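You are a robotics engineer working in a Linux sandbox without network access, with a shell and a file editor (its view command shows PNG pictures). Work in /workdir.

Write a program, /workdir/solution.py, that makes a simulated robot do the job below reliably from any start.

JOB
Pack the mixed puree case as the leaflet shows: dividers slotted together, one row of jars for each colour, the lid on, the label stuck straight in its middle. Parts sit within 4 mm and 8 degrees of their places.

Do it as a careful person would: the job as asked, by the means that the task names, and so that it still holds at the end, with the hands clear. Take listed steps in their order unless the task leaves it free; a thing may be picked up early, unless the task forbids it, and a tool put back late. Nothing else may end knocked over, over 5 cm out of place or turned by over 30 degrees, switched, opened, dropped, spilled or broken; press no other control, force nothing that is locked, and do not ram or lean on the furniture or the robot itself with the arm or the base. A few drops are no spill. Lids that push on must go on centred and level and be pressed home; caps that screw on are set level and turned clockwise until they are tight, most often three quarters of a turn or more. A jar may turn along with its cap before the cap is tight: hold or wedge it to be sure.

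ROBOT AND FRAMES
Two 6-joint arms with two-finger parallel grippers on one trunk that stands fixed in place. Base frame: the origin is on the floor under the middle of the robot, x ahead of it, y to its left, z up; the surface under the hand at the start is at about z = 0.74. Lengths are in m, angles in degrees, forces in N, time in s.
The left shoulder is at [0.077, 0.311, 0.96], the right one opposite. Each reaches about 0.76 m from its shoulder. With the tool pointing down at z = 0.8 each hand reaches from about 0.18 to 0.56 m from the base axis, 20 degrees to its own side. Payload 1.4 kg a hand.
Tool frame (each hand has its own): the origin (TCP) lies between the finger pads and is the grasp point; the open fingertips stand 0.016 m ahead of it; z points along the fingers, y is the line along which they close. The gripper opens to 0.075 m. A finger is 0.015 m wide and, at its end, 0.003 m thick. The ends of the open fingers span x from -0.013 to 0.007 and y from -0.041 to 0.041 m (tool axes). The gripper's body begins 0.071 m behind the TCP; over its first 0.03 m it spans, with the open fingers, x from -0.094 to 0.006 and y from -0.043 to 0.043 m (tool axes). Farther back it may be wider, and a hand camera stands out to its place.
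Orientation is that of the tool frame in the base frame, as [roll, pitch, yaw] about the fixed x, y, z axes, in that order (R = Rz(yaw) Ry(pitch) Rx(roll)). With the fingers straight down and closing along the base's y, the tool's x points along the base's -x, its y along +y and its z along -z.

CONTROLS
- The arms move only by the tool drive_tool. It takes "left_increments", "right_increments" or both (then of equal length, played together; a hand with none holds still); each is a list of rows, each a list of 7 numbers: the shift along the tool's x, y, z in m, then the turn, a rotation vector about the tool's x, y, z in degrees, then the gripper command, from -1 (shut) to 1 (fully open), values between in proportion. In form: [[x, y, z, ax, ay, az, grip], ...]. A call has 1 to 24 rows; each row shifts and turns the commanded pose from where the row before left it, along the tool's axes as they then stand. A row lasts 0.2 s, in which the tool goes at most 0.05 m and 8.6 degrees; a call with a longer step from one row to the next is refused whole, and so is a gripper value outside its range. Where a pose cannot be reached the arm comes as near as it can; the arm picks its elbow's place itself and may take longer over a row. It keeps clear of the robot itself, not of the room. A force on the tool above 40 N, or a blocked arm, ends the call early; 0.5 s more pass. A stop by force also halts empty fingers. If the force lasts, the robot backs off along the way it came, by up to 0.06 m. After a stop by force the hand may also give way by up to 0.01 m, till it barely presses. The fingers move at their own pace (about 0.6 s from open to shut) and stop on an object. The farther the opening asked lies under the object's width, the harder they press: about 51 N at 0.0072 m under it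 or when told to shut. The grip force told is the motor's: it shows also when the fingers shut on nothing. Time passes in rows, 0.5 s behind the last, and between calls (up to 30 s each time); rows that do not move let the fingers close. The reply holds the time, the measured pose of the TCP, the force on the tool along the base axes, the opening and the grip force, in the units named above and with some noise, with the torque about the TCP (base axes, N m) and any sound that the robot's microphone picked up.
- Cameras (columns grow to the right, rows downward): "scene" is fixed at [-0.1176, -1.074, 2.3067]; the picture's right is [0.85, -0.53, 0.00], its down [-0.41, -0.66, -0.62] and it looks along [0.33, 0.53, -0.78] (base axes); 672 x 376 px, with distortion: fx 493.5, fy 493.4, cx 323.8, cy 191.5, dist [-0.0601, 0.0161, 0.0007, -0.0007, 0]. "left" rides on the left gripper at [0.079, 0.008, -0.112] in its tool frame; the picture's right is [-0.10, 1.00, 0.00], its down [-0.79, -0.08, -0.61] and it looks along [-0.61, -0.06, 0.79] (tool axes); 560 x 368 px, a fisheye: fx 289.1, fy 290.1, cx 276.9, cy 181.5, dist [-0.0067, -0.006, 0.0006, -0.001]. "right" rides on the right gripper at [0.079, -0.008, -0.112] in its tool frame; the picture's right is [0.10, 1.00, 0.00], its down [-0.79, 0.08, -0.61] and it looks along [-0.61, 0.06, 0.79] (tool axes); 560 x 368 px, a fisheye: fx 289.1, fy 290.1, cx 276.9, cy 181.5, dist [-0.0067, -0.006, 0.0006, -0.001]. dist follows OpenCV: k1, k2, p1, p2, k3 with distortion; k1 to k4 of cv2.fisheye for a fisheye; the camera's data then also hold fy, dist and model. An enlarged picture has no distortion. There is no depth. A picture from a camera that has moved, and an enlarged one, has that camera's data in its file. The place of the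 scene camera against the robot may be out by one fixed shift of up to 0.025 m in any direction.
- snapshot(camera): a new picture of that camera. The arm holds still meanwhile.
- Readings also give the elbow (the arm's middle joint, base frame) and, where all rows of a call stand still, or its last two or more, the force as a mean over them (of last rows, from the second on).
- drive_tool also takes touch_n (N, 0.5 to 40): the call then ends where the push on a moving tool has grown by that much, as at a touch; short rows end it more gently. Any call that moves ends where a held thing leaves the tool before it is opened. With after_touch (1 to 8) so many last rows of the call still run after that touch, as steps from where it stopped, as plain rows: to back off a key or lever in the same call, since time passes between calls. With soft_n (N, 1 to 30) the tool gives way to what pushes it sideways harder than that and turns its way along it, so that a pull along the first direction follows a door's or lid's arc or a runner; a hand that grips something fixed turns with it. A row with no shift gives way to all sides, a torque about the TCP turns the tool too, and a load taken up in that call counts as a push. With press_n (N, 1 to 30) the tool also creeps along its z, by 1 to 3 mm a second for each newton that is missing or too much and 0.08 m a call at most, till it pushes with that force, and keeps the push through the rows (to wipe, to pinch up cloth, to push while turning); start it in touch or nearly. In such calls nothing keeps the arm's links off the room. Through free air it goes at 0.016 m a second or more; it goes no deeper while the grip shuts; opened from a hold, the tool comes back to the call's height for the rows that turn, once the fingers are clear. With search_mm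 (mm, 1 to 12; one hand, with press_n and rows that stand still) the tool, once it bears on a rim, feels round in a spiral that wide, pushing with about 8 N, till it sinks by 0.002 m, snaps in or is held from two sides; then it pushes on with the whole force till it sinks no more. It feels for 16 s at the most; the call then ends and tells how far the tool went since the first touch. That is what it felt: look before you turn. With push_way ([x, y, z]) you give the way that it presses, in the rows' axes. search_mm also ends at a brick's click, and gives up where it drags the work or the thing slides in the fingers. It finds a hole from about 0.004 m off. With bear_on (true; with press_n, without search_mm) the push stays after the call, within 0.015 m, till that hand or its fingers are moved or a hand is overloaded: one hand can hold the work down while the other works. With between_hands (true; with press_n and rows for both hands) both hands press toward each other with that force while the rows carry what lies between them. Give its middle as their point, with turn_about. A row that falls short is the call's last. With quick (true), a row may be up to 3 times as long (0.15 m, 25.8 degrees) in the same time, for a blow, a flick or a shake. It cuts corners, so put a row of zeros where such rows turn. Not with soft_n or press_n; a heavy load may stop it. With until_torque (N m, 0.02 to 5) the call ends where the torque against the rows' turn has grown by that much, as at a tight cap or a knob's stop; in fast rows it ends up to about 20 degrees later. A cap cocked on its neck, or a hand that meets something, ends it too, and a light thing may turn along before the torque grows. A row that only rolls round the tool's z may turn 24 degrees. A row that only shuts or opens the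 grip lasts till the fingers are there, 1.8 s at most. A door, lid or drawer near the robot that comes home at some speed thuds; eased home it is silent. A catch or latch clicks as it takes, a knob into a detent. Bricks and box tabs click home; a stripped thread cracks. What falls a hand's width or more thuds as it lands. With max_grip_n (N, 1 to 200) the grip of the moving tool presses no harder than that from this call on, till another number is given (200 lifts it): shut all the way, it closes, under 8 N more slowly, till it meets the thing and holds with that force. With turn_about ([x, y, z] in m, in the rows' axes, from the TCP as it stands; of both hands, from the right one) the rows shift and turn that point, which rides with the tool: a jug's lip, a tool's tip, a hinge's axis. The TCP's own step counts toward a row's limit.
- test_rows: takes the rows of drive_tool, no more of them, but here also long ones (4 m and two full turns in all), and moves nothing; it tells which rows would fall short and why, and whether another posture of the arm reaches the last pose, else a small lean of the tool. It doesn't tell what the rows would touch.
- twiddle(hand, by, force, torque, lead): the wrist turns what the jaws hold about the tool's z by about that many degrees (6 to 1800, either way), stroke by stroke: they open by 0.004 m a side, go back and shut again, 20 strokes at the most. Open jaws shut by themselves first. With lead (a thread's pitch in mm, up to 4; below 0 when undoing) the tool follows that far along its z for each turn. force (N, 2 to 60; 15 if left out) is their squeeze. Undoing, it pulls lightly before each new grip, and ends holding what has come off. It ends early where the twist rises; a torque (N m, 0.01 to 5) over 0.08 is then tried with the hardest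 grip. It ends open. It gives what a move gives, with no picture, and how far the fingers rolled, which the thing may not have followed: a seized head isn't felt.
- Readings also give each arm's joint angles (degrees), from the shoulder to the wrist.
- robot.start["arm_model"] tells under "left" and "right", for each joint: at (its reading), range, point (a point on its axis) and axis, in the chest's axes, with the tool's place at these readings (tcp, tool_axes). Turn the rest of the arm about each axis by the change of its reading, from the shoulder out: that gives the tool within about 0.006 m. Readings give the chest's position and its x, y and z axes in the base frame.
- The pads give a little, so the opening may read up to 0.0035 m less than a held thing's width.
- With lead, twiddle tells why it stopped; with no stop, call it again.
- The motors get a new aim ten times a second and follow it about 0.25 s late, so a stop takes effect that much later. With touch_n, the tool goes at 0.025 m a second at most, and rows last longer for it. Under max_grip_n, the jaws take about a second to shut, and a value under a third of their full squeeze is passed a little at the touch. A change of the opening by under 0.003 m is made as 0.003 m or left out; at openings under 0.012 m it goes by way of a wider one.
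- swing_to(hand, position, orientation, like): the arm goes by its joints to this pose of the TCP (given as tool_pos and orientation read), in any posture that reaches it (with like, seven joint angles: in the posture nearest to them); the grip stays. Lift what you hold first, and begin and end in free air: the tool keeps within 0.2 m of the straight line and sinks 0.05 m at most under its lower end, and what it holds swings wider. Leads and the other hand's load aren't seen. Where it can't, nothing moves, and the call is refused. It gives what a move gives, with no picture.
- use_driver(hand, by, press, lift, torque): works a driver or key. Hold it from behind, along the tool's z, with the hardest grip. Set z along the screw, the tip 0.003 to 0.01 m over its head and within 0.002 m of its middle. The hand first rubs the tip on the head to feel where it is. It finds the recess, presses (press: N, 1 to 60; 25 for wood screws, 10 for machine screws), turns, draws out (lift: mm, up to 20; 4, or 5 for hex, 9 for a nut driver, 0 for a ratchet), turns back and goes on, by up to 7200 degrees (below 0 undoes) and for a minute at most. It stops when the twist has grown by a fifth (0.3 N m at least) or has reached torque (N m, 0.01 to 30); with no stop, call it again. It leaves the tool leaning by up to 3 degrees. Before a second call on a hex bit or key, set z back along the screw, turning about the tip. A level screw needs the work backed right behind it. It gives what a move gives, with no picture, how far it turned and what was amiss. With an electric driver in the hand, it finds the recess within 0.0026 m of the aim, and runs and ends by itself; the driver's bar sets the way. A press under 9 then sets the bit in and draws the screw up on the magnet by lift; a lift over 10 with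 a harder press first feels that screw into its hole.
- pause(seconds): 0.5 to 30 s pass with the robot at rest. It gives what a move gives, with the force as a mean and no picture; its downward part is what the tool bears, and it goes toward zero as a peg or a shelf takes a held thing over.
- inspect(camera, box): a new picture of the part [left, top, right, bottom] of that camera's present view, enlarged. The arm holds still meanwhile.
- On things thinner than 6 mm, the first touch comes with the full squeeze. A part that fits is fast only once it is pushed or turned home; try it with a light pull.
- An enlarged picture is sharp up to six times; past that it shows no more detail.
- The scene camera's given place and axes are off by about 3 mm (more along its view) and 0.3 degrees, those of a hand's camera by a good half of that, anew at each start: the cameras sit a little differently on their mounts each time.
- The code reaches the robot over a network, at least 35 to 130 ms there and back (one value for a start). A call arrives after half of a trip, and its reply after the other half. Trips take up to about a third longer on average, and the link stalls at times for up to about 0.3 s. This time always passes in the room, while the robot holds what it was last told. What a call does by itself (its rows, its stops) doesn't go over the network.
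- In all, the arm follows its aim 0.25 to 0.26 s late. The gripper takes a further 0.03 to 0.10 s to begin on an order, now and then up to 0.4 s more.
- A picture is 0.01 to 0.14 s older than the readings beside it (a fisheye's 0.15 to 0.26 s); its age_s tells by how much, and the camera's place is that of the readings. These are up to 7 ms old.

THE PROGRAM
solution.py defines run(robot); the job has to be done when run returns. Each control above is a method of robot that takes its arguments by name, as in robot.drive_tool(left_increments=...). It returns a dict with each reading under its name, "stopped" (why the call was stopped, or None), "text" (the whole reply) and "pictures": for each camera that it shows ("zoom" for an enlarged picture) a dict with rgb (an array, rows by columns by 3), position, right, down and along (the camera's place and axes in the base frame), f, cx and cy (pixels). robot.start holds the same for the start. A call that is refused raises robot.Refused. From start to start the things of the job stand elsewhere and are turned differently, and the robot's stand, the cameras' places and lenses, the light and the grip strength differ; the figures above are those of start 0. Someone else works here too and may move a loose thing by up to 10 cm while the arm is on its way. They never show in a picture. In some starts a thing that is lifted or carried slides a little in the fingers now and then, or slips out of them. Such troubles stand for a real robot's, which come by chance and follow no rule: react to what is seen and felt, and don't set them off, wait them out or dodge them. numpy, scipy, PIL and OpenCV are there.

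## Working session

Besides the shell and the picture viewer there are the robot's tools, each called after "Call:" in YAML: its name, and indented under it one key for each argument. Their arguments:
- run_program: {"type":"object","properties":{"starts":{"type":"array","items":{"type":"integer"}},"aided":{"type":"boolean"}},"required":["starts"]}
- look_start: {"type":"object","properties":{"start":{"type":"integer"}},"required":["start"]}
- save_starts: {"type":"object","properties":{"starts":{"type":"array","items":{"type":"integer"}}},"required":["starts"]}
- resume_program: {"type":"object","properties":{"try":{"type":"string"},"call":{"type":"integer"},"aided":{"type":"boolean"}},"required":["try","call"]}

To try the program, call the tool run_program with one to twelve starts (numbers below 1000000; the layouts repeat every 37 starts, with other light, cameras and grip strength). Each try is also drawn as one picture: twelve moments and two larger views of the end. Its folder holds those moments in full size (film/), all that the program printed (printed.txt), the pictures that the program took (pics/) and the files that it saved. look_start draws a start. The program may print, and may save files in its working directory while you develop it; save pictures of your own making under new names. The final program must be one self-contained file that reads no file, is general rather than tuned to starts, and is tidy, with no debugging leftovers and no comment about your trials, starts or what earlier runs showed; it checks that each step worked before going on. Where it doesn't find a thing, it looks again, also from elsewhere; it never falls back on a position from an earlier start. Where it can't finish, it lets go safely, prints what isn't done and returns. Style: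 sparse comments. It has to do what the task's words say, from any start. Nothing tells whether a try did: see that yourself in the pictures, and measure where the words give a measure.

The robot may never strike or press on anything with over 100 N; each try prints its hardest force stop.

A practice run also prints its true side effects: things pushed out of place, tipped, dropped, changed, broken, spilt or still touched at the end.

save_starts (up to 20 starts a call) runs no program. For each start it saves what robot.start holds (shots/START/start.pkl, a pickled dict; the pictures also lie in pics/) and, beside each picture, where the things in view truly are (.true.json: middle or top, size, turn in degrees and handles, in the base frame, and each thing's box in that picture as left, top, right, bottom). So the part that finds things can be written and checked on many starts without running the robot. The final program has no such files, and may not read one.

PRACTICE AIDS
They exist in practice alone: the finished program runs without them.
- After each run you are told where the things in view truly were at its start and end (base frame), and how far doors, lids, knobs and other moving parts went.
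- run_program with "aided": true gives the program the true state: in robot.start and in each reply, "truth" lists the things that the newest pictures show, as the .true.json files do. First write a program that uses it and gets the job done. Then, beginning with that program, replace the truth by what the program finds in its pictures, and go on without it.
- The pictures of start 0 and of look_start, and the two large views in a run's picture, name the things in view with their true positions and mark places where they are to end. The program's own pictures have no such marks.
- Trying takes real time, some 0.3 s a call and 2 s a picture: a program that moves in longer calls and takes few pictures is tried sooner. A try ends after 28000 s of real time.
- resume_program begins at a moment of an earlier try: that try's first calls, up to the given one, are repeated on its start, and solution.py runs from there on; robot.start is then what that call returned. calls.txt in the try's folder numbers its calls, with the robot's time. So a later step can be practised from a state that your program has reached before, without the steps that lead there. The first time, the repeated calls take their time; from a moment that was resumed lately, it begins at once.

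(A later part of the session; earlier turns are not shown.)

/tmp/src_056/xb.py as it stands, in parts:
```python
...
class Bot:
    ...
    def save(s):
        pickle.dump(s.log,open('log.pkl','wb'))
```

View /tmp/m.png

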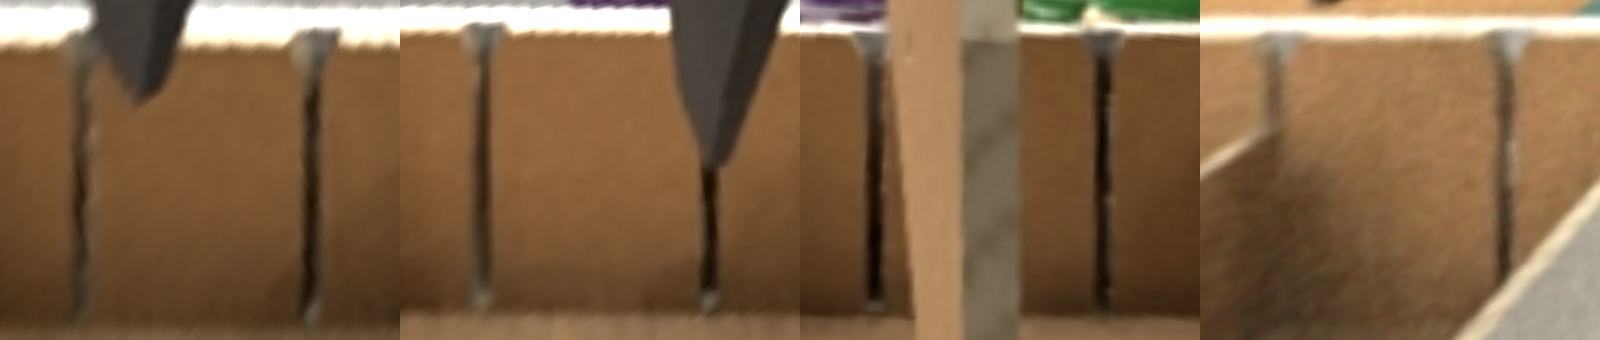

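Call:
run_program:
  starts: [126,127,128,129,130,131,132,133,134,135,136,137]

```text
start 126: the program ran to its end; ended at 1612 s after 1047 calls; force stops 0; side effects: none; picture: runs/079_start126/film.png
truly, at the start (base frame, m): puree case middle [0.547, -0.121, 0.777], turned -93.0 degrees; long divider strip middle [0.419, -0.417, 0.772], turned -99.0 degrees; long divider strip middle [0.449, -0.422, 0.772], turned -99.0 degrees; short divider strip middle [0.478, -0.427, 0.773], turned -99.0 degrees; short divider strip middle [0.508, -0.431, 0.773], turned -99.0 degrees; short divider strip middle [0.538, -0.436, 0.773], turned -99.0 degrees; puree jar middle [0.474, 0.239, 0.774], turned 95.0 degrees; puree jar middle [0.586, 0.118, 0.774], turned 11.0 degrees; puree jar middle [0.406, 0.394, 0.774], turned 118.0 degrees; puree jar middle [0.676, 0.085, 0.774], turned 173.0 degrees; puree jar middle [0.395, 0.269, 0.774], turned 90.0 degrees; puree jar middle [0.695, -0.021, 0.774], turned -105.0 degrees; puree jar middle [0.508, 0.42, 0.774], turned -14.0 degrees; puree jar middle [0.401, -0.196, 0.774], turned -155.0 degrees; puree jar middle [0.615, 0.29, 0.774], turned 53.0 degrees; puree jar middle [0.399, 0.116, 0.774], turned -54.0 degrees
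truly, at the end (base frame, m): puree case middle [0.535, -0.095, 0.777], turned -93.0 degrees; case lid middle [0.537, -0.094, 0.804], turned -93.0 degrees; case label middle [0.536, -0.096, 0.818], turned -92.0 degrees; strip holder middle [0.479, -0.427, 0.752], turned -99.0 degrees; nozzle cap middle [0.432, 0.615, 0.749], turned -95.0 degrees; nozzle cap middle [0.502, 0.575, 0.749], turned -55.0 degrees; nozzle cap middle [0.432, 0.7, 0.749], turned -115.0 degrees; nozzle cap middle [0.502, 0.66, 0.749], turned -75.0 degrees

start 127: the program ran to its end; ended at 1712 s after 1114 calls; force stops 0; side effects: none; picture: runs/079_start127/film.png
truly, at the start (base frame, m): puree case middle [0.499, -0.128, 0.777], turned -86.0 degrees; long divider strip middle [0.339, -0.388, 0.772], turned -92.0 degrees; long divider strip middle [0.369, -0.389, 0.772], turned -92.0 degrees; short divider strip middle [0.399, -0.39, 0.773], turned -92.0 degrees; short divider strip middle [0.429, -0.391, 0.773], turned -92.0 degrees; short divider strip middle [0.459, -0.392, 0.773], turned -92.0 degrees; puree jar middle [0.552, 0.279, 0.774], turned -173.0 degrees; puree jar middle [0.65, 0.036, 0.774], turned 43.0 degrees; puree jar middle [0.35, 0.153, 0.774], turned 67.0 degrees; puree jar middle [0.35, -0.061, 0.774], turned 29.0 degrees; puree jar middle [0.452, 0.412, 0.774], turned -61.0 degrees; puree jar middle [0.556, 0.149, 0.774], turned 161.0 degrees; puree jar middle [0.391, 0.254, 0.774], turned 145.0 degrees; puree jar middle [0.659, -0.096, 0.774], turned 154.0 degrees; puree jar middle [0.58, 0.418, 0.774], turned 10.0 degrees; puree jar middle [0.432, 0.1, 0.774], turned -78.0 degrees
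truly, at the end (base frame, m): puree case middle [0.494, -0.178, 0.777], turned -85.0 degrees; case lid middle [0.495, -0.177, 0.804], turned -85.0 degrees; case label middle [0.495, -0.177, 0.818], turned -84.0 degrees; strip holder middle [0.4, -0.39, 0.752], turned -92.0 degrees; nozzle cap middle [0.382, 0.615, 0.749], turned -95.0 degrees; nozzle cap middle [0.382, 0.7, 0.749], turned -115.0 degrees; lid rest middle [0.628, -0.46, 0.767], turned -70.0 degrees

start 128: the program ran to its end; ended at 1560 s after 1033 calls; force stops 0; side effects: puree case is still touched; case lid is still touched; orange jar is still touched; picture: runs/079_start128/film.png
truly, at the start (base frame, m): puree case middle [0.452, -0.128, 0.777], turned -92.0 degrees; long divider strip middle [0.349, -0.405, 0.772], turned -90.0 degrees; long divider strip middle [0.379, -0.405, 0.772], turned -90.0 degrees; short divider strip middle [0.409, -0.405, 0.773], turned -90.0 degrees; short divider strip middle [0.439, -0.405, 0.773], turned -90.0 degrees; short divider strip middle [0.469, -0.405, 0.773], turned -90.0 degrees; puree jar middle [0.373, 0.402, 0.774], turned -24.0 degrees; puree jar middle [0.593, 0.196, 0.774], turned 162.0 degrees; puree jar middle [0.493, 0.168, 0.774], turned 66.0 degrees; puree jar middle [0.655, -0.227, 0.774], turned 132.0 degrees; puree jar middle [0.454, 0.425, 0.774], turned -77.0 degrees; puree jar middle [0.66, -0.008, 0.774], turned 6.0 degrees; puree jar middle [0.65, 0.111, 0.774], turned -72.0 degrees; puree jar middle [0.338, 0.047, 0.774], turned 143.0 degrees; puree jar middle [0.495, 0.282, 0.774], turned 68.0 degrees; puree jar middle [0.362, 0.171, 0.774], turned -59.0 degrees
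truly, at the end (base frame, m): puree case middle [0.349, -0.119, 0.777], turned -120.0 degrees; long divider strip middle [0.374, -0.132, 0.77], turned 60.0 degrees; long divider strip middle [0.324, -0.106, 0.77], turned 60.0 degrees; short divider strip middle [0.32, -0.169, 0.769], turned -28.0 degrees; short divider strip middle [0.349, -0.119, 0.769], turned -29.0 degrees; short divider strip middle [0.377, -0.07, 0.769], turned -29.0 degrees; puree jar middle [0.285, -0.12, 0.778], turned -90.0 degrees; puree jar middle [0.257, -0.166, 0.778], turned 102.0 degrees; puree jar middle [0.313, -0.066, 0.778], turned 35.0 degrees; puree jar middle [0.342, -0.015, 0.778], turned -133.0 degrees; puree jar middle [0.363, -0.095, 0.778], turned -150.0 degrees; puree jar middle [0.393, -0.044, 0.778], turned 23.0 degrees; puree jar middle [0.307, -0.195, 0.778], turned -140.0 degrees; puree jar middle [0.335, -0.143, 0.778], turned 104.0 degrees; puree jar middle [0.412, -0.121, 0.778], turned 18.0 degrees; puree jar middle [0.355, -0.22, 0.778], turned -108.0 degrees
Not done: lid, label. Gave up because a pose is out of reach.

start 129: the program ran to its end; ended at 1485 s after 1035 calls; force stops 0; side effects: none; picture: runs/079_start129/film.png
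truly, at the start (base frame, m): puree case middle [0.446, -0.048, 0.777], turned 176.0 degrees; long divider strip middle [0.342, -0.352, 0.772], turned -91.0 degrees; long divider strip middle [0.372, -0.353, 0.772], turned -91.0 degrees; short divider strip middle [0.402, -0.353, 0.773], turned -91.0 degrees; short divider strip middle [0.432, -0.354, 0.773], turned -91.0 degrees; short divider strip middle [0.462, -0.355, 0.773], turned -91.0 degrees; puree jar middle [0.405, 0.458, 0.774], turned 167.0 degrees; puree jar middle [0.573, 0.237, 0.774], turned 67.0 degrees; puree jar middle [0.633, 0.121, 0.774], turned -12.0 degrees; puree jar middle [0.634, -0.108, 0.774], turned -100.0 degrees; puree jar middle [0.361, 0.369, 0.774], turned -123.0 degrees; puree jar middle [0.49, 0.212, 0.774], turned -168.0 degrees; puree jar middle [0.529, 0.367, 0.774], turned -13.0 degrees; puree jar middle [0.369, 0.109, 0.774], turned 51.0 degrees; puree jar middle [0.665, 0.434, 0.774], turned 13.0 degrees; puree jar middle [0.377, 0.205, 0.774], turned -125.0 degrees
truly, at the end (base frame, m): puree case middle [0.447, -0.047, 0.777], turned 175.0 degrees; case lid middle [0.448, -0.045, 0.804], turned -5.0 degrees; case label middle [0.447, -0.046, 0.818], turned 176.0 degrees; strip holder middle [0.404, -0.353, 0.752], turned -91.0 degrees; nozzle cap middle [0.382, 0.665, 0.749], turned -95.0 degrees; nozzle cap middle [0.452, 0.625, 0.749], turned -55.0 degrees; nozzle cap middle [0.452, 0.71, 0.749], turned -75.0 degrees; nozzle cap middle [0.382, 0.75, 0.749], turned -115.0 degrees; lid rest middle [0.613, -0.387, 0.767], turned -81.0 degrees

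start 130: the program ran to its end; ended at 1559 s after 1023 calls; force stops 0; side effects: none; picture: runs/079_start130/film.png
truly, at the start (base frame, m): puree case middle [0.505, -0.121, 0.777], turned 177.0 degrees; long divider strip middle [0.287, -0.369, 0.772], turned -95.0 degrees; long divider strip middle [0.317, -0.372, 0.772], turned -95.0 degrees; short divider strip middle [0.346, -0.375, 0.773], turned -95.0 degrees; short divider strip middle [0.376, -0.377, 0.773], turned -95.0 degrees; short divider strip middle [0.406, -0.38, 0.773], turned -95.0 degrees; puree jar middle [0.412, 0.294, 0.774], turned -167.0 degrees; puree jar middle [0.502, 0.328, 0.774], turned 103.0 degrees; puree jar middle [0.313, -0.135, 0.774], turned -41.0 degrees; puree jar middle [0.312, -0.012, 0.774], turned 101.0 degrees; puree jar middle [0.322, 0.301, 0.774], turned -143.0 degrees; puree jar middle [0.392, 0.496, 0.774], turned 44.0 degrees; puree jar middle [0.615, 0.398, 0.774], turned 95.0 degrees; puree jar middle [0.31, 0.137, 0.774], turned 5.0 degrees; puree jar middle [0.394, 0.399, 0.774], turned 150.0 degrees; puree jar middle [0.511, 0.156, 0.774], turned -169.0 degrees
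truly, at the end (base frame, m): puree case middle [0.489, -0.122, 0.777], turned 176.0 degrees; case lid middle [0.49, -0.12, 0.804], turned -4.0 degrees; case label middle [0.49, -0.12, 0.818], turned 177.0 degrees; strip holder middle [0.348, -0.375, 0.752], turned -95.0 degrees; nozzle cap middle [0.402, 0.625, 0.749], turned -55.0 degrees; nozzle cap middle [0.332, 0.665, 0.749], turned -95.0 degrees; lid rest middle [0.574, -0.402, 0.767], turned -105.0 degrees

start 131: the program ran to its end; ended at 1919 s after 1203 calls; force stops 0; side effects: none; picture: runs/079_start131/film.png
truly, at the start (base frame, m): puree case middle [0.482, -0.04, 0.777], turned -101.0 degrees; long divider strip middle [0.423, -0.306, 0.772], turned -102.0 degrees; long divider strip middle [0.452, -0.312, 0.772], turned -102.0 degrees; short divider strip middle [0.481, -0.318, 0.773], turned -102.0 degrees; short divider strip middle [0.511, -0.324, 0.773], turned -102.0 degrees; short divider strip middle [0.54, -0.33, 0.773], turned -102.0 degrees; puree jar middle [0.545, 0.521, 0.774], turned 83.0 degrees; puree jar middle [0.71, 0.104, 0.774], turned 57.0 degrees; puree jar middle [0.466, 0.515, 0.774], turned 91.0 degrees; puree jar middle [0.721, -0.01, 0.774], turned -9.0 degrees; puree jar middle [0.392, 0.433, 0.774], turned -84.0 degrees; puree jar middle [0.515, 0.185, 0.774], turned 70.0 degrees; puree jar middle [0.669, 0.487, 0.774], turned -86.0 degrees; puree jar middle [0.421, 0.164, 0.774], turned -159.0 degrees; puree jar middle [0.572, 0.396, 0.774], turned -75.0 degrees; puree jar middle [0.511, 0.297, 0.774], turned 89.0 degrees
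truly, at the end (base frame, m): puree case middle [0.479, -0.042, 0.777], turned -107.0 degrees; case lid middle [0.48, -0.041, 0.804], turned -107.0 degrees; case label middle [0.481, -0.041, 0.818], turned -106.0 degrees; strip holder middle [0.483, -0.319, 0.752], turned -102.0 degrees; nozzle cap middle [0.432, 0.715, 0.749], turned -95.0 degrees; nozzle cap middle [0.502, 0.675, 0.749], turned -55.0 degrees

start 132: the program ran to its end; ended at 1546 s after 1048 calls; force stops 0; side effects: none; picture: runs/079_start132/film.png
truly, at the start (base frame, m): puree case middle [0.438, -0.078, 0.777], turned 98.0 degrees; long divider strip middle [0.33, -0.365, 0.772], turned -90.0 degrees; long divider strip middle [0.36, -0.365, 0.772], turned -90.0 degrees; short divider strip middle [0.39, -0.366, 0.773], turned -90.0 degrees; short divider strip middle [0.42, -0.366, 0.773], turned -90.0 degrees; short divider strip middle [0.45, -0.366, 0.773], turned -90.0 degrees; puree jar middle [0.637, 0.17, 0.774], turned -120.0 degrees; puree jar middle [0.661, 0.048, 0.774], turned -110.0 degrees; puree jar middle [0.511, 0.408, 0.774], turned 74.0 degrees; puree jar middle [0.468, 0.146, 0.774], turned -141.0 degrees; puree jar middle [0.336, 0.386, 0.774], turned -178.0 degrees; puree jar middle [0.552, 0.137, 0.774], turned -166.0 degrees; puree jar middle [0.536, 0.263, 0.774], turned 80.0 degrees; puree jar middle [0.371, 0.119, 0.774], turned 58.0 degrees; puree jar middle [0.339, 0.255, 0.774], turned -68.0 degrees; puree jar middle [0.38, 0.464, 0.774], turned 39.0 degrees
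truly, at the end (base frame, m): puree case middle [0.441, -0.08, 0.777], turned 98.0 degrees; case lid middle [0.441, -0.079, 0.804], turned -82.0 degrees; case label middle [0.44, -0.078, 0.818], turned -83.0 degrees; strip holder middle [0.391, -0.366, 0.752], turned -90.0 degrees; nozzle cap middle [0.382, 0.665, 0.749], turned -95.0 degrees; nozzle cap middle [0.452, 0.625, 0.749], turned -55.0 degrees; nozzle cap middle [0.452, 0.71, 0.749], turned -75.0 degrees; nozzle cap middle [0.382, 0.75, 0.749], turned -115.0 degrees; lid rest middle [0.646, -0.403, 0.767], turned -112.0 degrees

start 133: the program ran to its end; ended at 1669 s after 1076 calls; force stops 0; side effects: none; picture: runs/079_start133/film.png
truly, at the start (base frame, m): puree case middle [0.447, -0.12, 0.777], turned -90.0 degrees; long divider strip middle [0.299, -0.397, 0.772], turned -89.0 degrees; long divider strip middle [0.329, -0.396, 0.772], turned -89.0 degrees; short divider strip middle [0.359, -0.395, 0.773], turned -89.0 degrees; short divider strip middle [0.389, -0.394, 0.773], turned -89.0 degrees; short divider strip middle [0.419, -0.394, 0.773], turned -89.0 degrees; puree jar middle [0.369, 0.323, 0.774], turned 16.0 degrees; puree jar middle [0.375, 0.113, 0.774], turned 15.0 degrees; puree jar middle [0.494, 0.246, 0.774], turned -176.0 degrees; puree jar middle [0.307, 0.031, 0.774], turned 157.0 degrees; puree jar middle [0.284, 0.314, 0.774], turned 44.0 degrees; puree jar middle [0.593, 0.058, 0.774], turned -72.0 degrees; puree jar middle [0.383, 0.235, 0.774], turned 135.0 degrees; puree jar middle [0.583, -0.121, 0.774], turned 99.0 degrees; puree jar middle [0.578, 0.408, 0.774], turned -176.0 degrees; puree jar middle [0.288, 0.184, 0.774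], turned -24.0 degrees
truly, at the end (base frame, m): puree case middle [0.571, -0.152, 0.777], turned -106.0 degrees; case lid middle [0.572, -0.153, 0.804], turned -106.0 degrees; case label middle [0.573, -0.154, 0.818], turned -105.0 degrees; strip holder middle [0.362, -0.395, 0.752], turned -89.0 degrees; nozzle cap middle [0.402, 0.575, 0.749], turned -55.0 degrees; nozzle cap middle [0.402, 0.66, 0.749], turned -75.0 degrees; lid rest middle [0.561, -0.466, 0.767], turned -80.0 degrees

start 134: the program ran to its end; ended at 1679 s after 1104 calls; force stops 0; side effects: none; picture: runs/079_start134/film.png
truly, at the start (base frame, m): puree case middle [0.453, -0.083, 0.777], turned -90.0 degrees; long divider strip middle [0.297, -0.407, 0.772], turned -88.0 degrees; long divider strip middle [0.327, -0.406, 0.772], turned -88.0 degrees; short divider strip middle [0.357, -0.406, 0.773], turned -88.0 degrees; short divider strip middle [0.387, -0.405, 0.773], turned -88.0 degrees; short divider strip middle [0.417, -0.404, 0.773], turned -88.0 degrees; puree jar middle [0.328, 0.495, 0.774], turned -160.0 degrees; puree jar middle [0.407, 0.212, 0.774], turned -109.0 degrees; puree jar middle [0.41, 0.112, 0.774], turned -111.0 degrees; puree jar middle [0.591, 0.035, 0.774], turned 3.0 degrees; puree jar middle [0.33, 0.403, 0.774], turned 48.0 degrees; puree jar middle [0.504, 0.458, 0.774], turned -91.0 degrees; puree jar middle [0.427, 0.311, 0.774], turned -95.0 degrees; puree jar middle [0.315, 0.12, 0.774], turned 59.0 degrees; puree jar middle [0.544, 0.108, 0.774], turned -103.0 degrees; puree jar middle [0.322, 0.241, 0.774], turned -38.0 degrees
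truly, at the end (base frame, m): puree case middle [0.336, -0.112, 0.777], turned -115.0 degrees; case lid middle [0.337, -0.112, 0.804], turned 65.0 degrees; case label middle [0.337, -0.112, 0.818], turned -115.0 degrees; strip holder middle [0.358, -0.406, 0.752], turned -88.0 degrees; nozzle cap middle [0.402, 0.625, 0.749], turned -55.0 degrees; nozzle cap middle [0.332, 0.665, 0.749], turned -95.0 degrees; label feeder middle [0.555, 0.348, 0.777], turned -93.0 degrees; nozzle cap middle [0.402, 0.71, 0.749], turned -75.0 degrees; lid rest middle [0.58, -0.393, 0.767], turned -78.0 degrees; nozzle cap middle [0.332, 0.75, 0.749], turned -115.0 degrees

start 135: the program ran to its end; ended at 1661 s after 1106 calls; force stops 0; side effects: none; picture: runs/079_start135/film.png
truly, at the start (base frame, m): puree case middle [0.34, -0.186, 0.777], turned -94.0 degrees; long divider strip middle [0.277, -0.454, 0.772], turned -95.0 degrees; long divider strip middle [0.307, -0.456, 0.772], turned -95.0 degrees; short divider strip middle [0.337, -0.459, 0.773], turned -95.0 degrees; short divider strip middle [0.367, -0.461, 0.773], turned -95.0 degrees; short divider strip middle [0.397, -0.464, 0.773], turned -95.0 degrees; puree jar middle [0.454, 0.363, 0.774], turned -80.0 degrees; puree jar middle [0.57, -0.035, 0.774], turned 25.0 degrees; puree jar middle [0.403, 0.251, 0.774], turned -156.0 degrees; puree jar middle [0.352, 0.009, 0.774], turned -121.0 degrees; puree jar middle [0.244, 0.244, 0.774], turned -107.0 degrees; puree jar middle [0.457, 0.163, 0.774], turned -17.0 degrees; puree jar middle [0.55, 0.07, 0.774], turned 166.0 degrees; puree jar middle [0.264, 0.079, 0.774], turned -28.0 degrees; puree jar middle [0.25, 0.37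, 0.774], turned -113.0 degrees; puree jar middle [0.347, 0.103, 0.774], turned 96.0 degrees
truly, at the end (base frame, m): puree case middle [0.37, -0.188, 0.777], turned -72.0 degrees; case lid middle [0.369, -0.189, 0.804], turned -72.0 degrees; case label middle [0.369, -0.19, 0.818], turned -73.0 degrees; strip holder middle [0.339, -0.459, 0.752], turned -96.0 degrees; nozzle cap middle [0.282, 0.565, 0.749], turned -95.0 degrees; nozzle cap middle [0.352, 0.61, 0.749], turned -75.0 degrees; nozzle cap middle [0.282, 0.65, 0.749], turned -115.0 degrees; lid rest middle [0.553, -0.492, 0.767], turned -97.0 degrees

start 136: the program ran to its end; ended at 1775 s after 1146 calls; force stops 0; side effects: none; picture: runs/079_start136/film.png
truly, at the start (base frame, m): puree case middle [0.611, -0.109, 0.777], turned 6.0 degrees; long divider strip middle [0.385, -0.437, 0.772], turned -82.0 degrees; long divider strip middle [0.414, -0.433, 0.772], turned -82.0 degrees; short divider strip middle [0.444, -0.429, 0.773], turned -82.0 degrees; short divider strip middle [0.474, -0.425, 0.773], turned -82.0 degrees; short divider strip middle [0.503, -0.42, 0.773], turned -82.0 degrees; puree jar middle [0.403, 0.368, 0.774], turned -7.0 degrees; puree jar middle [0.486, 0.05, 0.774], turned -84.0 degrees; puree jar middle [0.478, 0.248, 0.774], turned -79.0 degrees; puree jar middle [0.629, 0.106, 0.774], turned 36.0 degrees; puree jar middle [0.484, 0.324, 0.774], turned 85.0 degrees; puree jar middle [0.403, -0.029, 0.774], turned -44.0 degrees; puree jar middle [0.739, 0.34, 0.774], turned 169.0 degrees; puree jar middle [0.489, -0.257, 0.774], turned -78.0 degrees; puree jar middle [0.576, 0.318, 0.774], turned 151.0 degrees; puree jar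 middle [0.57, 0.451, 0.774], turned 1.0 degrees
truly, at the end (base frame, m): puree case middle [0.465, -0.108, 0.777], turned -10.0 degrees; case lid middle [0.466, -0.106, 0.804], turned -10.0 degrees; case label middle [0.466, -0.107, 0.818], turned 171.0 degrees; strip holder middle [0.446, -0.429, 0.752], turned -82.0 degrees; nozzle cap middle [0.432, 0.615, 0.749], turned -95.0 degrees; nozzle cap middle [0.502, 0.575, 0.749], turned -55.0 degrees; nozzle cap middle [0.432, 0.7, 0.749], turned -115.0 degrees; nozzle cap middle [0.502, 0.66, 0.749], turned -75.0 degrees

start 137: the program ran to its end; ended at 1609 s after 1059 calls; force stops 0; side effects: none; picture: runs/079_start137/film.png
truly, at the start (base frame, m): puree case middle [0.447, -0.02, 0.777], turned -90.0 degrees; long divider strip middle [0.311, -0.321, 0.772], turned -86.0 degrees; long divider strip middle [0.341, -0.319, 0.772], turned -86.0 degrees; short divider strip middle [0.371, -0.317, 0.773], turned -86.0 degrees; short divider strip middle [0.401, -0.315, 0.773], turned -86.0 degrees; short divider strip middle [0.431, -0.313, 0.773], turned -86.0 degrees; puree jar middle [0.48, 0.409, 0.774], turned -167.0 degrees; puree jar middle [0.48, 0.28, 0.774], turned -20.0 degrees; puree jar middle [0.302, -0.067, 0.774], turned 129.0 degrees; puree jar middle [0.386, 0.441, 0.774], turned 159.0 degrees; puree jar middle [0.625, 0.479, 0.774], turned -34.0 degrees; puree jar middle [0.593, -0.031, 0.774], turned -159.0 degrees; puree jar middle [0.287, 0.08, 0.774], turned -82.0 degrees; puree jar middle [0.342, 0.219, 0.774], turned 77.0 degrees; puree jar middle [0.377, 0.316, 0.774], turned 150.0 degrees; puree jar middle [0.598, 0.231, 0.774], turned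 13.0 degrees
truly, at the end (base frame, m): puree case middle [0.449, -0.024, 0.777], turned -90.0 degrees; case lid middle [0.45, -0.022, 0.804], turned -90.0 degrees; case label middle [0.45, -0.024, 0.818], turned -88.0 degrees; strip holder middle [0.373, -0.317, 0.752], turned -86.0 degrees; nozzle cap middle [0.402, 0.675, 0.749], turned -55.0 degrees; nozzle cap middle [0.332, 0.715, 0.749], turned -95.0 degrees; lid rest middle [0.586, -0.336, 0.767], turned -97.0 degrees; nozzle cap middle [0.402, 0.76, 0.749], turned -75.0 degrees; nozzle cap middle [0.332, 0.8, 0.749], turned -115.0 degrees; label feeder middle [0.633, 0.34, 0.777], turned -90.0 degrees
```

```bash
cd /workdir; for s in 126 127 128 129 130 131 132 133 134 135 136 137; do echo -n "== $s: "; grep -E " note (trouble|caught)" runs/079_start$s/log.txt | cut -d' ' -f1,4- | cut -c1-60 | tr '\n' ';'; echo; done; sed -n '/ state 2$/,$p' runs/079_start128/log.txt | cut -c1-170 | head -60
```

```text
== 126: #122/691 orange jar 1 0.04732 [0. 1.];#122/703 orange jar 1 0.04641 [-1.1 -2.3];#146/884 the case is not seen under the lid;
== 127: #103/609 the green jar 4 slipped out;#152/906 the case is not seen under the lid;
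== 128: #46/172 long strip 2 0.06313 0;#47/194 one end of the long strip 2 is caught;#155/934 a pose is out of reach;#158/951 a pose is out of reach;#162/980 a pose is out of reach;#164/989 the lid does not reach the case;#164/991 a pose is out of reach;#164/995 a pose is out of reach;#168/1019 a pose is out of reach;#168/1020 a pose is out of reach;#168/1022 a pose is out of reach;#168/1023 a pose is out of reach;#168/1024 a pose is out of reach;#168/1027 a pose is out of reach;#168/1028 a pose is out of reach;#168/1029 a pose is out of reach;#168/1032 a pose is out of reach;#168/1033 a pose is out of reach;
== 129: 
== 130: 
== 131: #67/346 the fingers missed the cap of the purple jar 1;#86/407 purple jar 3 0.07039 [ 0. -1.];#98/511 purple jar 2 0.07143 [-1. -1.];#120/703 the fingers missed the cap of the green jar 3;
== 132: #38/138 long strip 2 0.06381 0;#74/397 the purple jar 3 is not where it was;
== 133: #70/378 the purple jar 3 is not where it was;#125/696 green jar 2 0.04594 [0. 0.];#125/705 green jar 2 0.04711 [-0.2 -3.5];
== 134: #47/172 long strip 2 0.06342 0;#84/443 purple jar 4 0.04606 [ 0. -1.];
== 135: #34/138 long strip 2 0.06015 0;#68/378 purple jar 4 0.04871 [ 0. -1.];#140/920 the lid does not go home;
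== 136: #33/107 long strip 1 0.06669 0;#110/672 the green jar 4 is not where it was;#129/736 green jar 4 0.04873 [0. 0.];#129/745 green jar 4 0.04863 [ 2.5 -2.4];
== 137: #85/501 green jar 1 0.0477 [0. 0.];#133/876 the case is not seen under the lid;
#150/907 state 2
#151/911 check right lid n173/173 odd1.0
#152/913 check right lid n152/153 odd1.8
#152/913 note strain 1.135
#152/913 note lid plan (0.5827 -0.3328 0.7694|[  0.    0.  -92.9]) [ 30. -90.  12.  12.]
#153/917 check right lid n84/90 odd4.0
#153/923 pinched 0.0287 0.03224
#153/927 outlook 0.75 0.75
#154/929 check left case n118/118 odd0.7
#155/933 watch lid n176/193 odd2.8
#155/933 check left case n54/54 odd0.2
#155/934 text ["right hand out of reach, approached as far as the arm can: row 6 (row 6: the arm would meet the robot's body; short by 0.007 m and 0.0 degrees)"]
#155/934 stopped right a pose is out of reach
#155/934 note trouble a pose is out of reach
#155/934 state 2
#156/944 check left case n106/106 odd0.5
#157/946 check left case n112/112 odd0.9
#158/949 check left case n103/103 odd0.3
#158/949 note slide left (0.3108 -0.0977 0.7400|[ 0.   0.  60.3]) (0.3260 -0.0978 0.7400|[ 0.   0.  60.3]) (-0.0516 0.0860 0.0771|[180.  16.  -0.])
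#158/951 text ['left hand out of reach, approached as far as the arm can: row 5 (row 5: the arm would meet the other arm; short by 0.005 m and 3.0 degrees)']
#158/951 stopped left a pose is out of reach
#158/951 note trouble a pose is out of reach
#158/951 state 2
#159/956 check left case n107/107 odd0.4
#160/958 check left case n117/117 odd0.8
#161/961 check left case n104/104 odd0.3
#161/961 note slide left (0.3108 -0.0978 0.7400|[ 0.   0.  60.2]) (0.3258 -0.0979 0.7400|[ 0.   0.  60.3]) (0.0024 0.0860 0.0779|[180.   5.  -0.])
#162/964 check left case n86/86 odd0.9
#162/972 slid 0.0036 [13.6  0.3  0. ] [0. 0. 0.]
#162/973 slid 0.004 [11.8  0.3  0. ] [12.   0.3  0. ]
#162/974 slid 0.004 [ 3.7 -2.1  0. ] [23.8  0.6  0. ]
#162/975 slid 0.0043 [ 3.2 -1.8  0. ] [27.5 -1.6  0. ]
#162/976 slid 0.0043 [ 2.4 -1.9  0. ] [30.8 -3.4  0. ]
#162/977 slid 0.0043 [-7.7 -0.7  0. ] [33.2 -5.3  0. ]
#162/980 text ['left hand out of reach, approached as far as the arm can: row 8 (row 8: the arm would meet the other arm; short by 0.008 m and 0.0 degrees)']
#162/980 stopped left a pose is out of reach
#162/980 note trouble a pose is out of reach
#162/980 state 2
#163/986 check left case n111/111 odd0.6
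#164/988 check left case n120/120 odd0.8
#164/989 note trouble the lid does not reach the case
#164/989 state 2
#164/991 text ['left hand out of reach, approached as far as the arm can: row 19 (row 19: the arm would meet the other arm; short by 0.005 m and 1.0 degrees)']
#164/991 stopped left a pose is out of reach
#164/991 note trouble a pose is out of reach
#164/991 state 2
#164/995 text ['left hand out of reach, approached as far as the arm can: row 19 (row 19: the arm would meet the other arm; short by 0.006 m and 1.0 degrees)']
#164/995 stopped left a pose is out of reach
#164/995 note trouble a pose is out of reach
#164/995 state 2
#165/1000 check left case n109/109 odd0.1
#166/1002 check left case n120/120 odd0.7
#167/1005 check left case n107/107 odd0.2
#167/1005 note slide left (0.3287 -0.0994 0.7400|[ 0.  0. 58.]) (0.3436 -0.1289 0.7400|[ 0.   0.  58.2]) (-0.0024 0.0860 0.0779|[180.   5. 180.])
#168/1009 check left case n87/87 odd1.7
#168/1012 slid 0.0043 [ 15.  -27.9   0. ] [0. 0. 0.]
#168/1013 slid 0.005 [ 14.7 -26.    0. ] [  5.7 -10.6   0. ]
#168/1014 slid 0.0053 [ 12.3 -18.2   0. ] [ 11.6 -21.    0. ]
#168/1015 slid 0.005 [ 2.  -3.4  0. ] [ 18.3 -31.    0. ]
#168/1016 slid 0.005 [ 1.4 -3.   0. ] [ 20.3 -34.3   0. ]
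```

```bash
cd /workdir; cat src/lid.py
```

```text
LID_DEEP, DIPS = .017, D([12, 18, 24, 30, 36, 42])
IN_GRIP = np.diag([.004, .004, .004, .09, .05, .05]) ** 2


def on_skirt(hinge, turn, roll, dip=0., half=Lid.H / 2):
    """The hand's pose with the skirt's lower edge on its lower finger, dipped about that edge."""
    return hinge @ pose(R=ry(dip) @ rz(turn)) @ pose([LID_DEEP, 0, half], pinch(0, 0, roll)) @ pose([.003, 0, -.016])


def lid_grips():
    """Places on the skirt's lower edge (x points inward) with the hand's turn and roll there."""
    lid, body = Room([(pose(), Lid.solids[0])], [], []), hand_balls('right', 40)
    for k, (a, b) in enumerate([(Lid.B, Lid.A), (Lid.A, Lid.B)] * 2):
        places = np.linspace(.02 - b, b - .02, 2 * int(b / .03))
        for along, turn, roll in product(places, D(range(-45, 46, 15)), D([90, -90])):
            grip = pose(R=rz((k + 1) * np.pi / 2)) @ pose([-a, along, -Lid.H]), turn, roll
            if lid.gap(carry(on_skirt(*grip), body[body[:, 3] > 0]), -1) > .008:
                yield grip


def lid_jaws(dip):
    """The opening at which both fingers touch the level lid."""
    return (Lid.H + LID_DEEP * np.sin(dip)) / np.cos(dip)


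def backed(T, by, up=0.):
    return shifted(T, [*-by * T[:2, 2] / np.hypot(*T[:2, 2]), up])


def lid_path(in_hand, turn, slope):
    """The hand's poses in the case's frame: beside it, over it, dipped, hooked, let down and drawn away."""
    corner = np.sign(inv(in_hand)[:2, 3])
    far = pose([*-corner * [Lid.A - Lid.WALL, Lid.B - Lid.WALL], -Lid.H])
    lean = rotmat(slope * np.r_[corner[::-1] * [Lid.A, -Lid.B], 0] / np.hypot(Lid.A, Lid.B))
    poses = [turn @ pose([*-corner * np.add(Case.OUTER, out), Case.H + height], lean) @ inv(in_hand @ far)
             for height, out in ((.025, -.03), (.012, .005), (-.016, .005), (-.016, -.002), (-.025, -.002))]
    return np.array(poses + [backed(poses[-1], .035, .004)])


def lid_paths(in_hand):
    return [(turn, slope, lid_path(in_hand, turn, slope)) for slope in D([9, 11, 13, 16]) for turn in (pose(), HALF_TURN)]


class Closing(Jars):
    """Takes the lid by its edge, hooks the far corner on the case and lets it down."""

    def lid_put(self, paths, room, limit=99):
        """The easiest way to put the lid on: strain (about 1 if the joints are at ease), turn and slope."""
        arm, C, ways = self.right, self.where(self.case), []
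        for turn, slope, path in paths:
            if self.reaches(arm, C @ path[4]):
                ease = [min(space / .14, (D(66) / (abs(q[4] - np.pi / 2) + .01)) ** 4)
                        for q, space in map(arm.solve, C @ path)]
                ways.append((1 / max(min(*ease, D(11) / slope), .001) + slope, turn, slope, path))
        for strain, turn, slope, path in sorted(ways, key=lambda way: way[0]):
            if strain < limit and all(self.allows(arm, room, T, .036, .001) for T in C @ path[::-1]):
                return strain, turn, slope
        return None

    def lid_approach(self, grip, dip):
        """The hand's poses: above and beside the skirt, level with it, round it."""
        L = self.where(self.lid)
        T, inward = L @ on_skirt(*grip, dip, lid_jaws(dip) / 2), (L @ grip[0])[:3, 0]
        return [shifted(T, [0, 0, up] - back * inward) for back, up in ((.03, .05), (.028, .002), (0, 0))]

    def lid_lift(self, grip, dip, slope):
        """The hand's poses that raise the lid's edge until the lid lies flat between the fingers."""
        poses = []
        for s in np.linspace(0, 1, 4):
            hinge = grip[0] @ pose([.16 * (1 - np.cos(s * slope)), 0, .16 * np.sin(s * slope)])
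            G = on_skirt(hinge, *grip[1:], dip + s * (slope - dip), lid_jaws((1 - s) * dip) / 2)
            poses.append(self.where(self.lid) @ G)
        return poses + [raised(poses[-1], .05 + .1 * slope)]

    def lid_pick(self, room, grip):
        """The least dips of the hand for taking the lid by a grip and for carrying it off, or None."""
        for dip in DIPS:
            if all(self.allows(self.right, room, T, lid_jaws(dip) + .012, .002) for T in self.lid_approach(grip, dip)[::-1]):
                for slope in DIPS:
                    if all(self.allows(self.right, room, T, .04, .002) for T in self.lid_lift(grip, dip, slope)):
                        return dip, slope
                return None
        return None

    def lid_holds(self):
        """The grips that the lid allows where it lies, with their paths to the case."""
        room = self.room(self.right, [self.lid, self.case, *self.strips, *self.jars], True)
        return [(grip, lid_paths(inv(on_skirt(*grip)))) for grip in lid_grips() if self.lid_pick(room, grip)]

    def lid_plans(self, holds, limit=99):
        """The ways to bring the lid: strain, grip and dips. A steep and skew pinch may turn the lid."""
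        room = self.room(self.right, [self.lid], True)
        for grip, paths in holds:
            put = self.lid_put(paths, room, limit)
            dips = put and self.lid_pick(room, grip)
            if dips and (strain := max(put[0], sin(dips[0]) * sin(abs(grip[1])) / .13) + sum(dips) / 6) < limit:
                yield strain, grip, *dips

    def fetch_lid(self):
        arm = self.right
        self.park(self.left)
        arm.fingers(.075)
        self.stand(self.lid, self.where(self.lid), .002 if self.lid in self.standing else .01)
        self.circle(arm, self.lid, [(20, 30, .28), (0, 40, .24)])
        plans = list(self.lid_plans(self.lid_holds())) or list(self.tight().lid_plans(self.tight().lid_holds()))
        if not plans:
            raise Trouble('there is no way to take the lid to the case')
        LOG('note', 'strain', min(plan[0] for plan in plans))
        self.lift_lid(*self.choose(plans))

    def lift_lid(self, grip, dip, slope):
        arm = self.right
        LOG('note', 'lid plan', self.where(self.lid) @ grip[0], np.degrees([*grip[1:], dip, slope]))
        arm.fingers(lid_jaws(dip) + .012)
        self.travel(arm, self.lid_approach(grip, dip)[0])
        self.last_look(arm, self.lid, .4)
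        _, beside, T = self.lid_approach(grip, dip)
        arm.line(beside, .008)
        arm.settle(beside, .0015)
        arm.line(T, .004)
        arm.settle(T, .0015)
        try:
            if arm.fingers(0, 9, 5) < .022:
                raise Trouble('the fingers missed the lid')
        except Trouble:
            arm.fingers(lid_jaws(dip) + .012, rows=3)
            arm.line(beside, .008)
            raise
        LOG('pinched', arm.opening, lid_jaws(dip))
        path = self.lid_lift(grip, dip, slope)
        arm.held, arm.in_hand, arm.came = self.lid, inv(on_skirt(*grip)), [beside] + path
        self.standing.remove(self.lid)
        for k in range(4):
            try:
                arm.through(path[1:-1] if k == 0 else path[-2:-1], .006)
                arm.fingers(0, 25, 3)
                return arm.line(path[-1], .01)
            except Trouble:
                if not arm.held:
                    arm.line(backed(arm.tool(), .035), .006)
                    self.stand(self.lid, self.where(self.lid), .01)
                    raise
        raise Trouble('the lid does not stay in the fingers')

    def put_lid(self):
        arm, eye = self.right, self.left
        way = self.tight().lid_put(lid_paths(arm.in_hand), self.room(arm, alone=True))
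        if not way:
            raise Trouble('the lid does not reach the case')

        def goal(k):
            return self.where(self.case) @ lid_path(arm.in_hand, *way[1:])[k]
        corner = -np.sign(inv(arm.in_hand)[:3, 3]) * [Lid.A, Lid.B, 0]
        rise = .04 * self.reaches(arm, goal(0), .04)
        self.stand_by(eye, self.case, (0, 0, .12), (.32, 0, 42), lambda: [raised(goal(0), rise), goal(1), goal(4)])
        self.travel(arm, raised(goal(0), rise))
        shot = self.picture(eye)
        if not self.watch(arm, shot, self.lid, IN_GRIP) and self.troubles < 3:
            raise Trouble('the lid is not seen in the hand')
        rim = Case()
        rim.enough = 14
        if not self.check(shot, rim, .5, self.cover(arm)) and not self.troubles:
            raise Trouble('the case is not seen under the lid')
        try:
            arm.through([goal(0), goal(1)], .008)
            self.watch(arm, self.picture(eye), self.lid, IN_GRIP / 9)
            arm.settle(goal(1), .002, apply(arm.in_hand, corner))
            if np.linalg.norm(arm.miss(goal(1), apply(arm.in_hand, corner))[0]) > .01:
                raise Trouble('the lid is held back on its way')
            for k in (2, 3, 4):
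                arm.line(goal(k), .003)
                LOG('lid', k, arm.miss(goal(k), apply(arm.in_hand, corner))[0] * 1e3, arm.miss(goal(k))[0] * 1e3)
            self.let_go(arm, .036)
        finally:
            if not arm.held:
                self.lid.z = self.lid.level = TABLE + Case.H + Lid.WALL
                self.stand(self.lid, self.where(self.case), .003)
                self.lid_on = True
        arm.line(goal(5), .005)
        self.park(eye)
        self.withdraw(arm)

    def lid_corners(self):
        """Places near the corners of the lid, as it lies on the case."""
        arm = self.right
        arm.fingers(.075)
        for turn in (0, 30, -30):
            shot = self.look(arm, self.where(self.lid)[:3, 3], .28, turn, 25)
            spread = np.diag([.005, .005, .009, .06, .05, .03]) ** 2
            fit = fit_thing(shot, self.lid, inv(shot.camera()) @ raised(self.where(self.lid), .006), spread)
            LOG('lid on', fit)
            if fit and fit['share'] > .7:
                L = shot.camera() @ fit['T']
                self.stand(self.lid, L, .003)
                return apply(L, [[x, y, 0] for x in (-.1, .1) for y in (-.07, .07)])
            self.spot(self.lid, [shot])
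        raise Trouble('the lid is not seen on the case')

    def seat_lid(self):
        """Work the lid down where it rides high, then press it home."""
        self.park(self.left)
        for _ in range(5):
            corners = self.lid_corners()
            middle, heights = corners.mean(0), corners[:, 2] - self.lid.z
            LOG('corners', heights * 1e3, (middle - self.where(self.case)[:3, 3])[:2] * 1e3)
            if heights.max() < .004:
                self.press([middle], .014)
                self.closed = self.lid_corners()[:, 2].max() < self.lid.z + .003
                if self.closed:
                    return
            else:
                high = corners[heights > heights.max() - .005].mean(0)
                drag = (self.where(self.case)[:3, 3] - middle + .14 * (high - middle)) * [1, 1, 0]
                self.press([(high + middle) / 2], .007, unit(drag) * min(np.linalg.norm(drag) + .002, .05))
        raise Trouble('the lid does not go home')

    def close_case(self):
        if not self.lid_on:
            if not self.right.held:
                self.fetch_lid()
            self.put_lid()
        self.seat_lid()
```

```bash
cd /workdir; ls runs/079_start128/film | tr '\n' ' '; python - <<'E'
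from PIL import Image
im=Image.open('/workdir/runs/079_start128/film.png');w,h=im.size
im.crop((0,400,w,h)).save('/tmp/m.png')
E
```

```text
00_0s.png 01_41s.png 02_116s.png 03_166s.png 04_269s.png 05_376s.png 06_574s.png 07_793s.png 08_976s.png 09_1140s.png 10_1405s.png 11_1560s.png 
```

View /tmp/m.png

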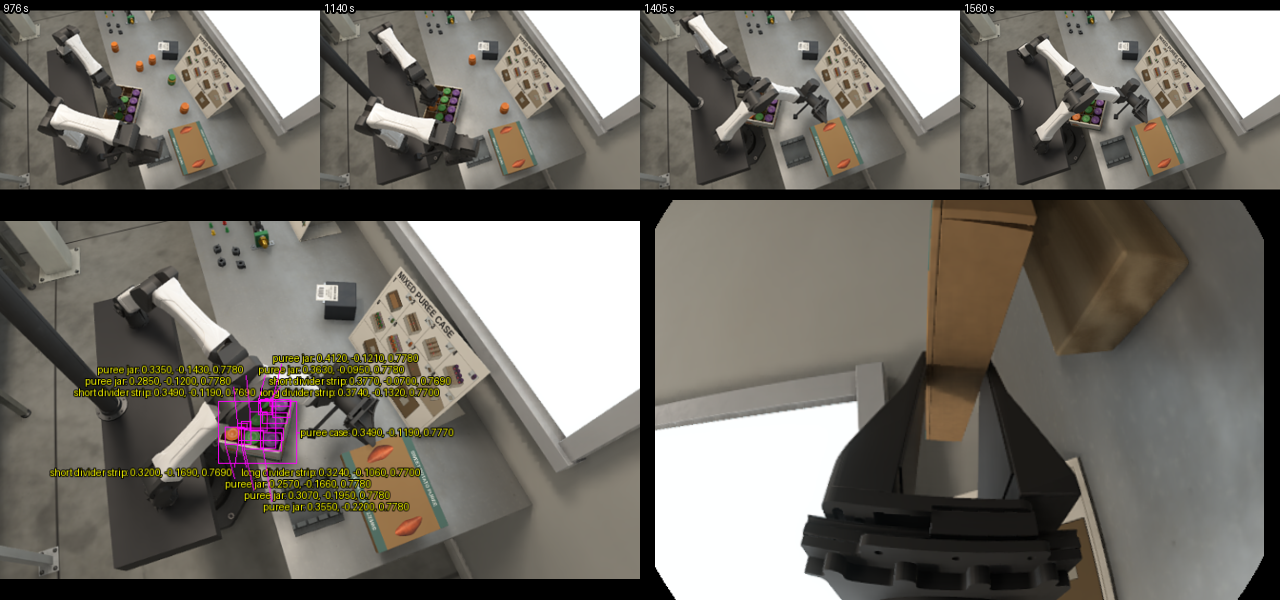

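```bash
cd /workdir; grep -h "would meet" runs/0[5-7]*_start*/log.txt -r --include=log.txt -H | sed 's/.*runs\///;s/runs\///;s/\/log.txt:/ /;s/text.*\(left\|right\) hand.*would meet/\1/' | cut -c1-110 | grep -v "^079_start128" | head -30; sed -n '/^def arm_balls/,/^class Room/p;/^def shoulder_gap/,/^$/p' src/room.py src/kin.py src/shot.py | head -60; grep -n "note slide" runs/079_start128/log.txt | head -2 | cut -c1-170
```

```text
050_start19 #137/862 right the other arm; short by 0.003 m and 3.0 degrees)']
051_start6 #145/981 left the other arm; short by 0.006 m and 0.0 degrees)']
051_start6 #151/1007 left the other arm; short by 0.007 m and 0.0 degrees)']
058_start49 #106/608 left the robot's body; short by 0.005 m and 0.0 degrees)"]
058_start49 #122/652 left the robot's body; short by 0.007 m and 1.0 degrees)"]
058_start49 #138/696 left the robot's body; short by 0.008 m and 0.0 degrees)"]
058_start49 #160/752 left the robot's body; short by 0.006 m and 1.0 degrees)"]
058_start49 #182/808 left the robot's body; short by 0.006 m and 0.0 degrees)"]
058_start49 #204/864 left the robot's body; short by 0.006 m and 0.0 degrees)"]
058_start49 #226/920 left the robot's body; short by 0.004 m and 0.0 degrees)"]
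059_start54 #149/972 left the robot's body; short by 0.003 m and 0.0 degrees)"]
061_start74 #2/924 left the other arm; short by 0.005 m and 0.0 degrees)']
064_start91 #161/989 left the robot's body; short by 0.003 m and 1.0 degrees)"]
064_start91 #169/1040 left the robot's body; short by 0.003 m and 1.0 degrees)"]
064_start91 #180/1099 left the robot's body; short by 0.006 m and 2.0 degrees)"]
064_start91 #191/1168 left the robot's body; short by 0.007 m and 1.0 degrees)"]
064_start91 #200/1235 left the robot's body; short by 0.005 m and 1.0 degrees)"]
066_start113 #132/858 right the other arm; short by 0.03 m and 0.0 degrees)']
066_start113 #135/872 right the other arm; short by 0.025 m and 0.0 degrees)']
def arm_balls(hand, q):
    """Spheres that cover the upper arm, the forearm and the wrist's motors."""
    (_, shoulder, elbow, wrist, cross, _), axes, _ = chain(hand, q)
    along = rz(q[0]) @ ry(q[1] + q[2] - np.pi / 2)[:, 0]
    limbs = [np.linspace(shoulder, elbow, 5)[1:], np.linspace(wrist - .2 * along, wrist + .015 * along, 6)]
    motors = [cross + .035 * axes[4], cross + .07 * axes[4], (wrist + cross) / 2 + .045 * axes[4]]
    return np.r_[np.c_[np.concatenate(limbs), [.044] * 10], np.c_[motors, [.035] * 3]]


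def ball_gap(A, B):
    return (cdist(A[:, :3], B[:, :3]) - A[:, 3:] - B[:, 3]).min()


def in_view(camera, P, balls):
    """Which points lie in a hand camera's picture and behind none of the balls."""
    Q, B = apply(inv(camera), P), apply(inv(camera), balls[:, :3])
    Q, far = Q / np.linalg.norm(Q, axis=1, keepdims=True), np.linalg.norm(B, axis=1)
    hidden = (Q @ B.T / far > np.cos((balls[:, 3] + .006) / far))[:, (far > .07) & (B[:, 2] > .02)].any(1)
    return (abs(Q[:, :2]) < np.outer(np.sinc(np.arccos(Q[:, 2]) / np.pi), [.9, .6])).all(1) & ~hidden


def shoulder_gap(hand, balls):
def shoulder_gap(hand, balls):
    return (np.hypot(balls[:, 0] - .06, balls[:, 1] - .3 * SIDE[hand]) - balls[:, 3]).min() - .09
    return (np.hypot(balls[:, 0] - .06, balls[:, 1] - .3 * SIDE[hand]) - balls[:, 3]).min() - .09



class Room:
188:#25/62 note slide left (0.4467 -0.1294 0.7400|[ 0.  0. 88.]) (0.3218 -0.0998 0.7400|[ 0.  0. 64.]) (0.0111 0.0860 0.0736|[180.  40.  -0.])
842:#158/949 note slide left (0.3108 -0.0977 0.7400|[ 0.   0.  60.3]) (0.3260 -0.0978 0.7400|[ 0.   0.  60.3]) (-0.0516 0.0860 0.0771|[180.  16.  -0.])
```

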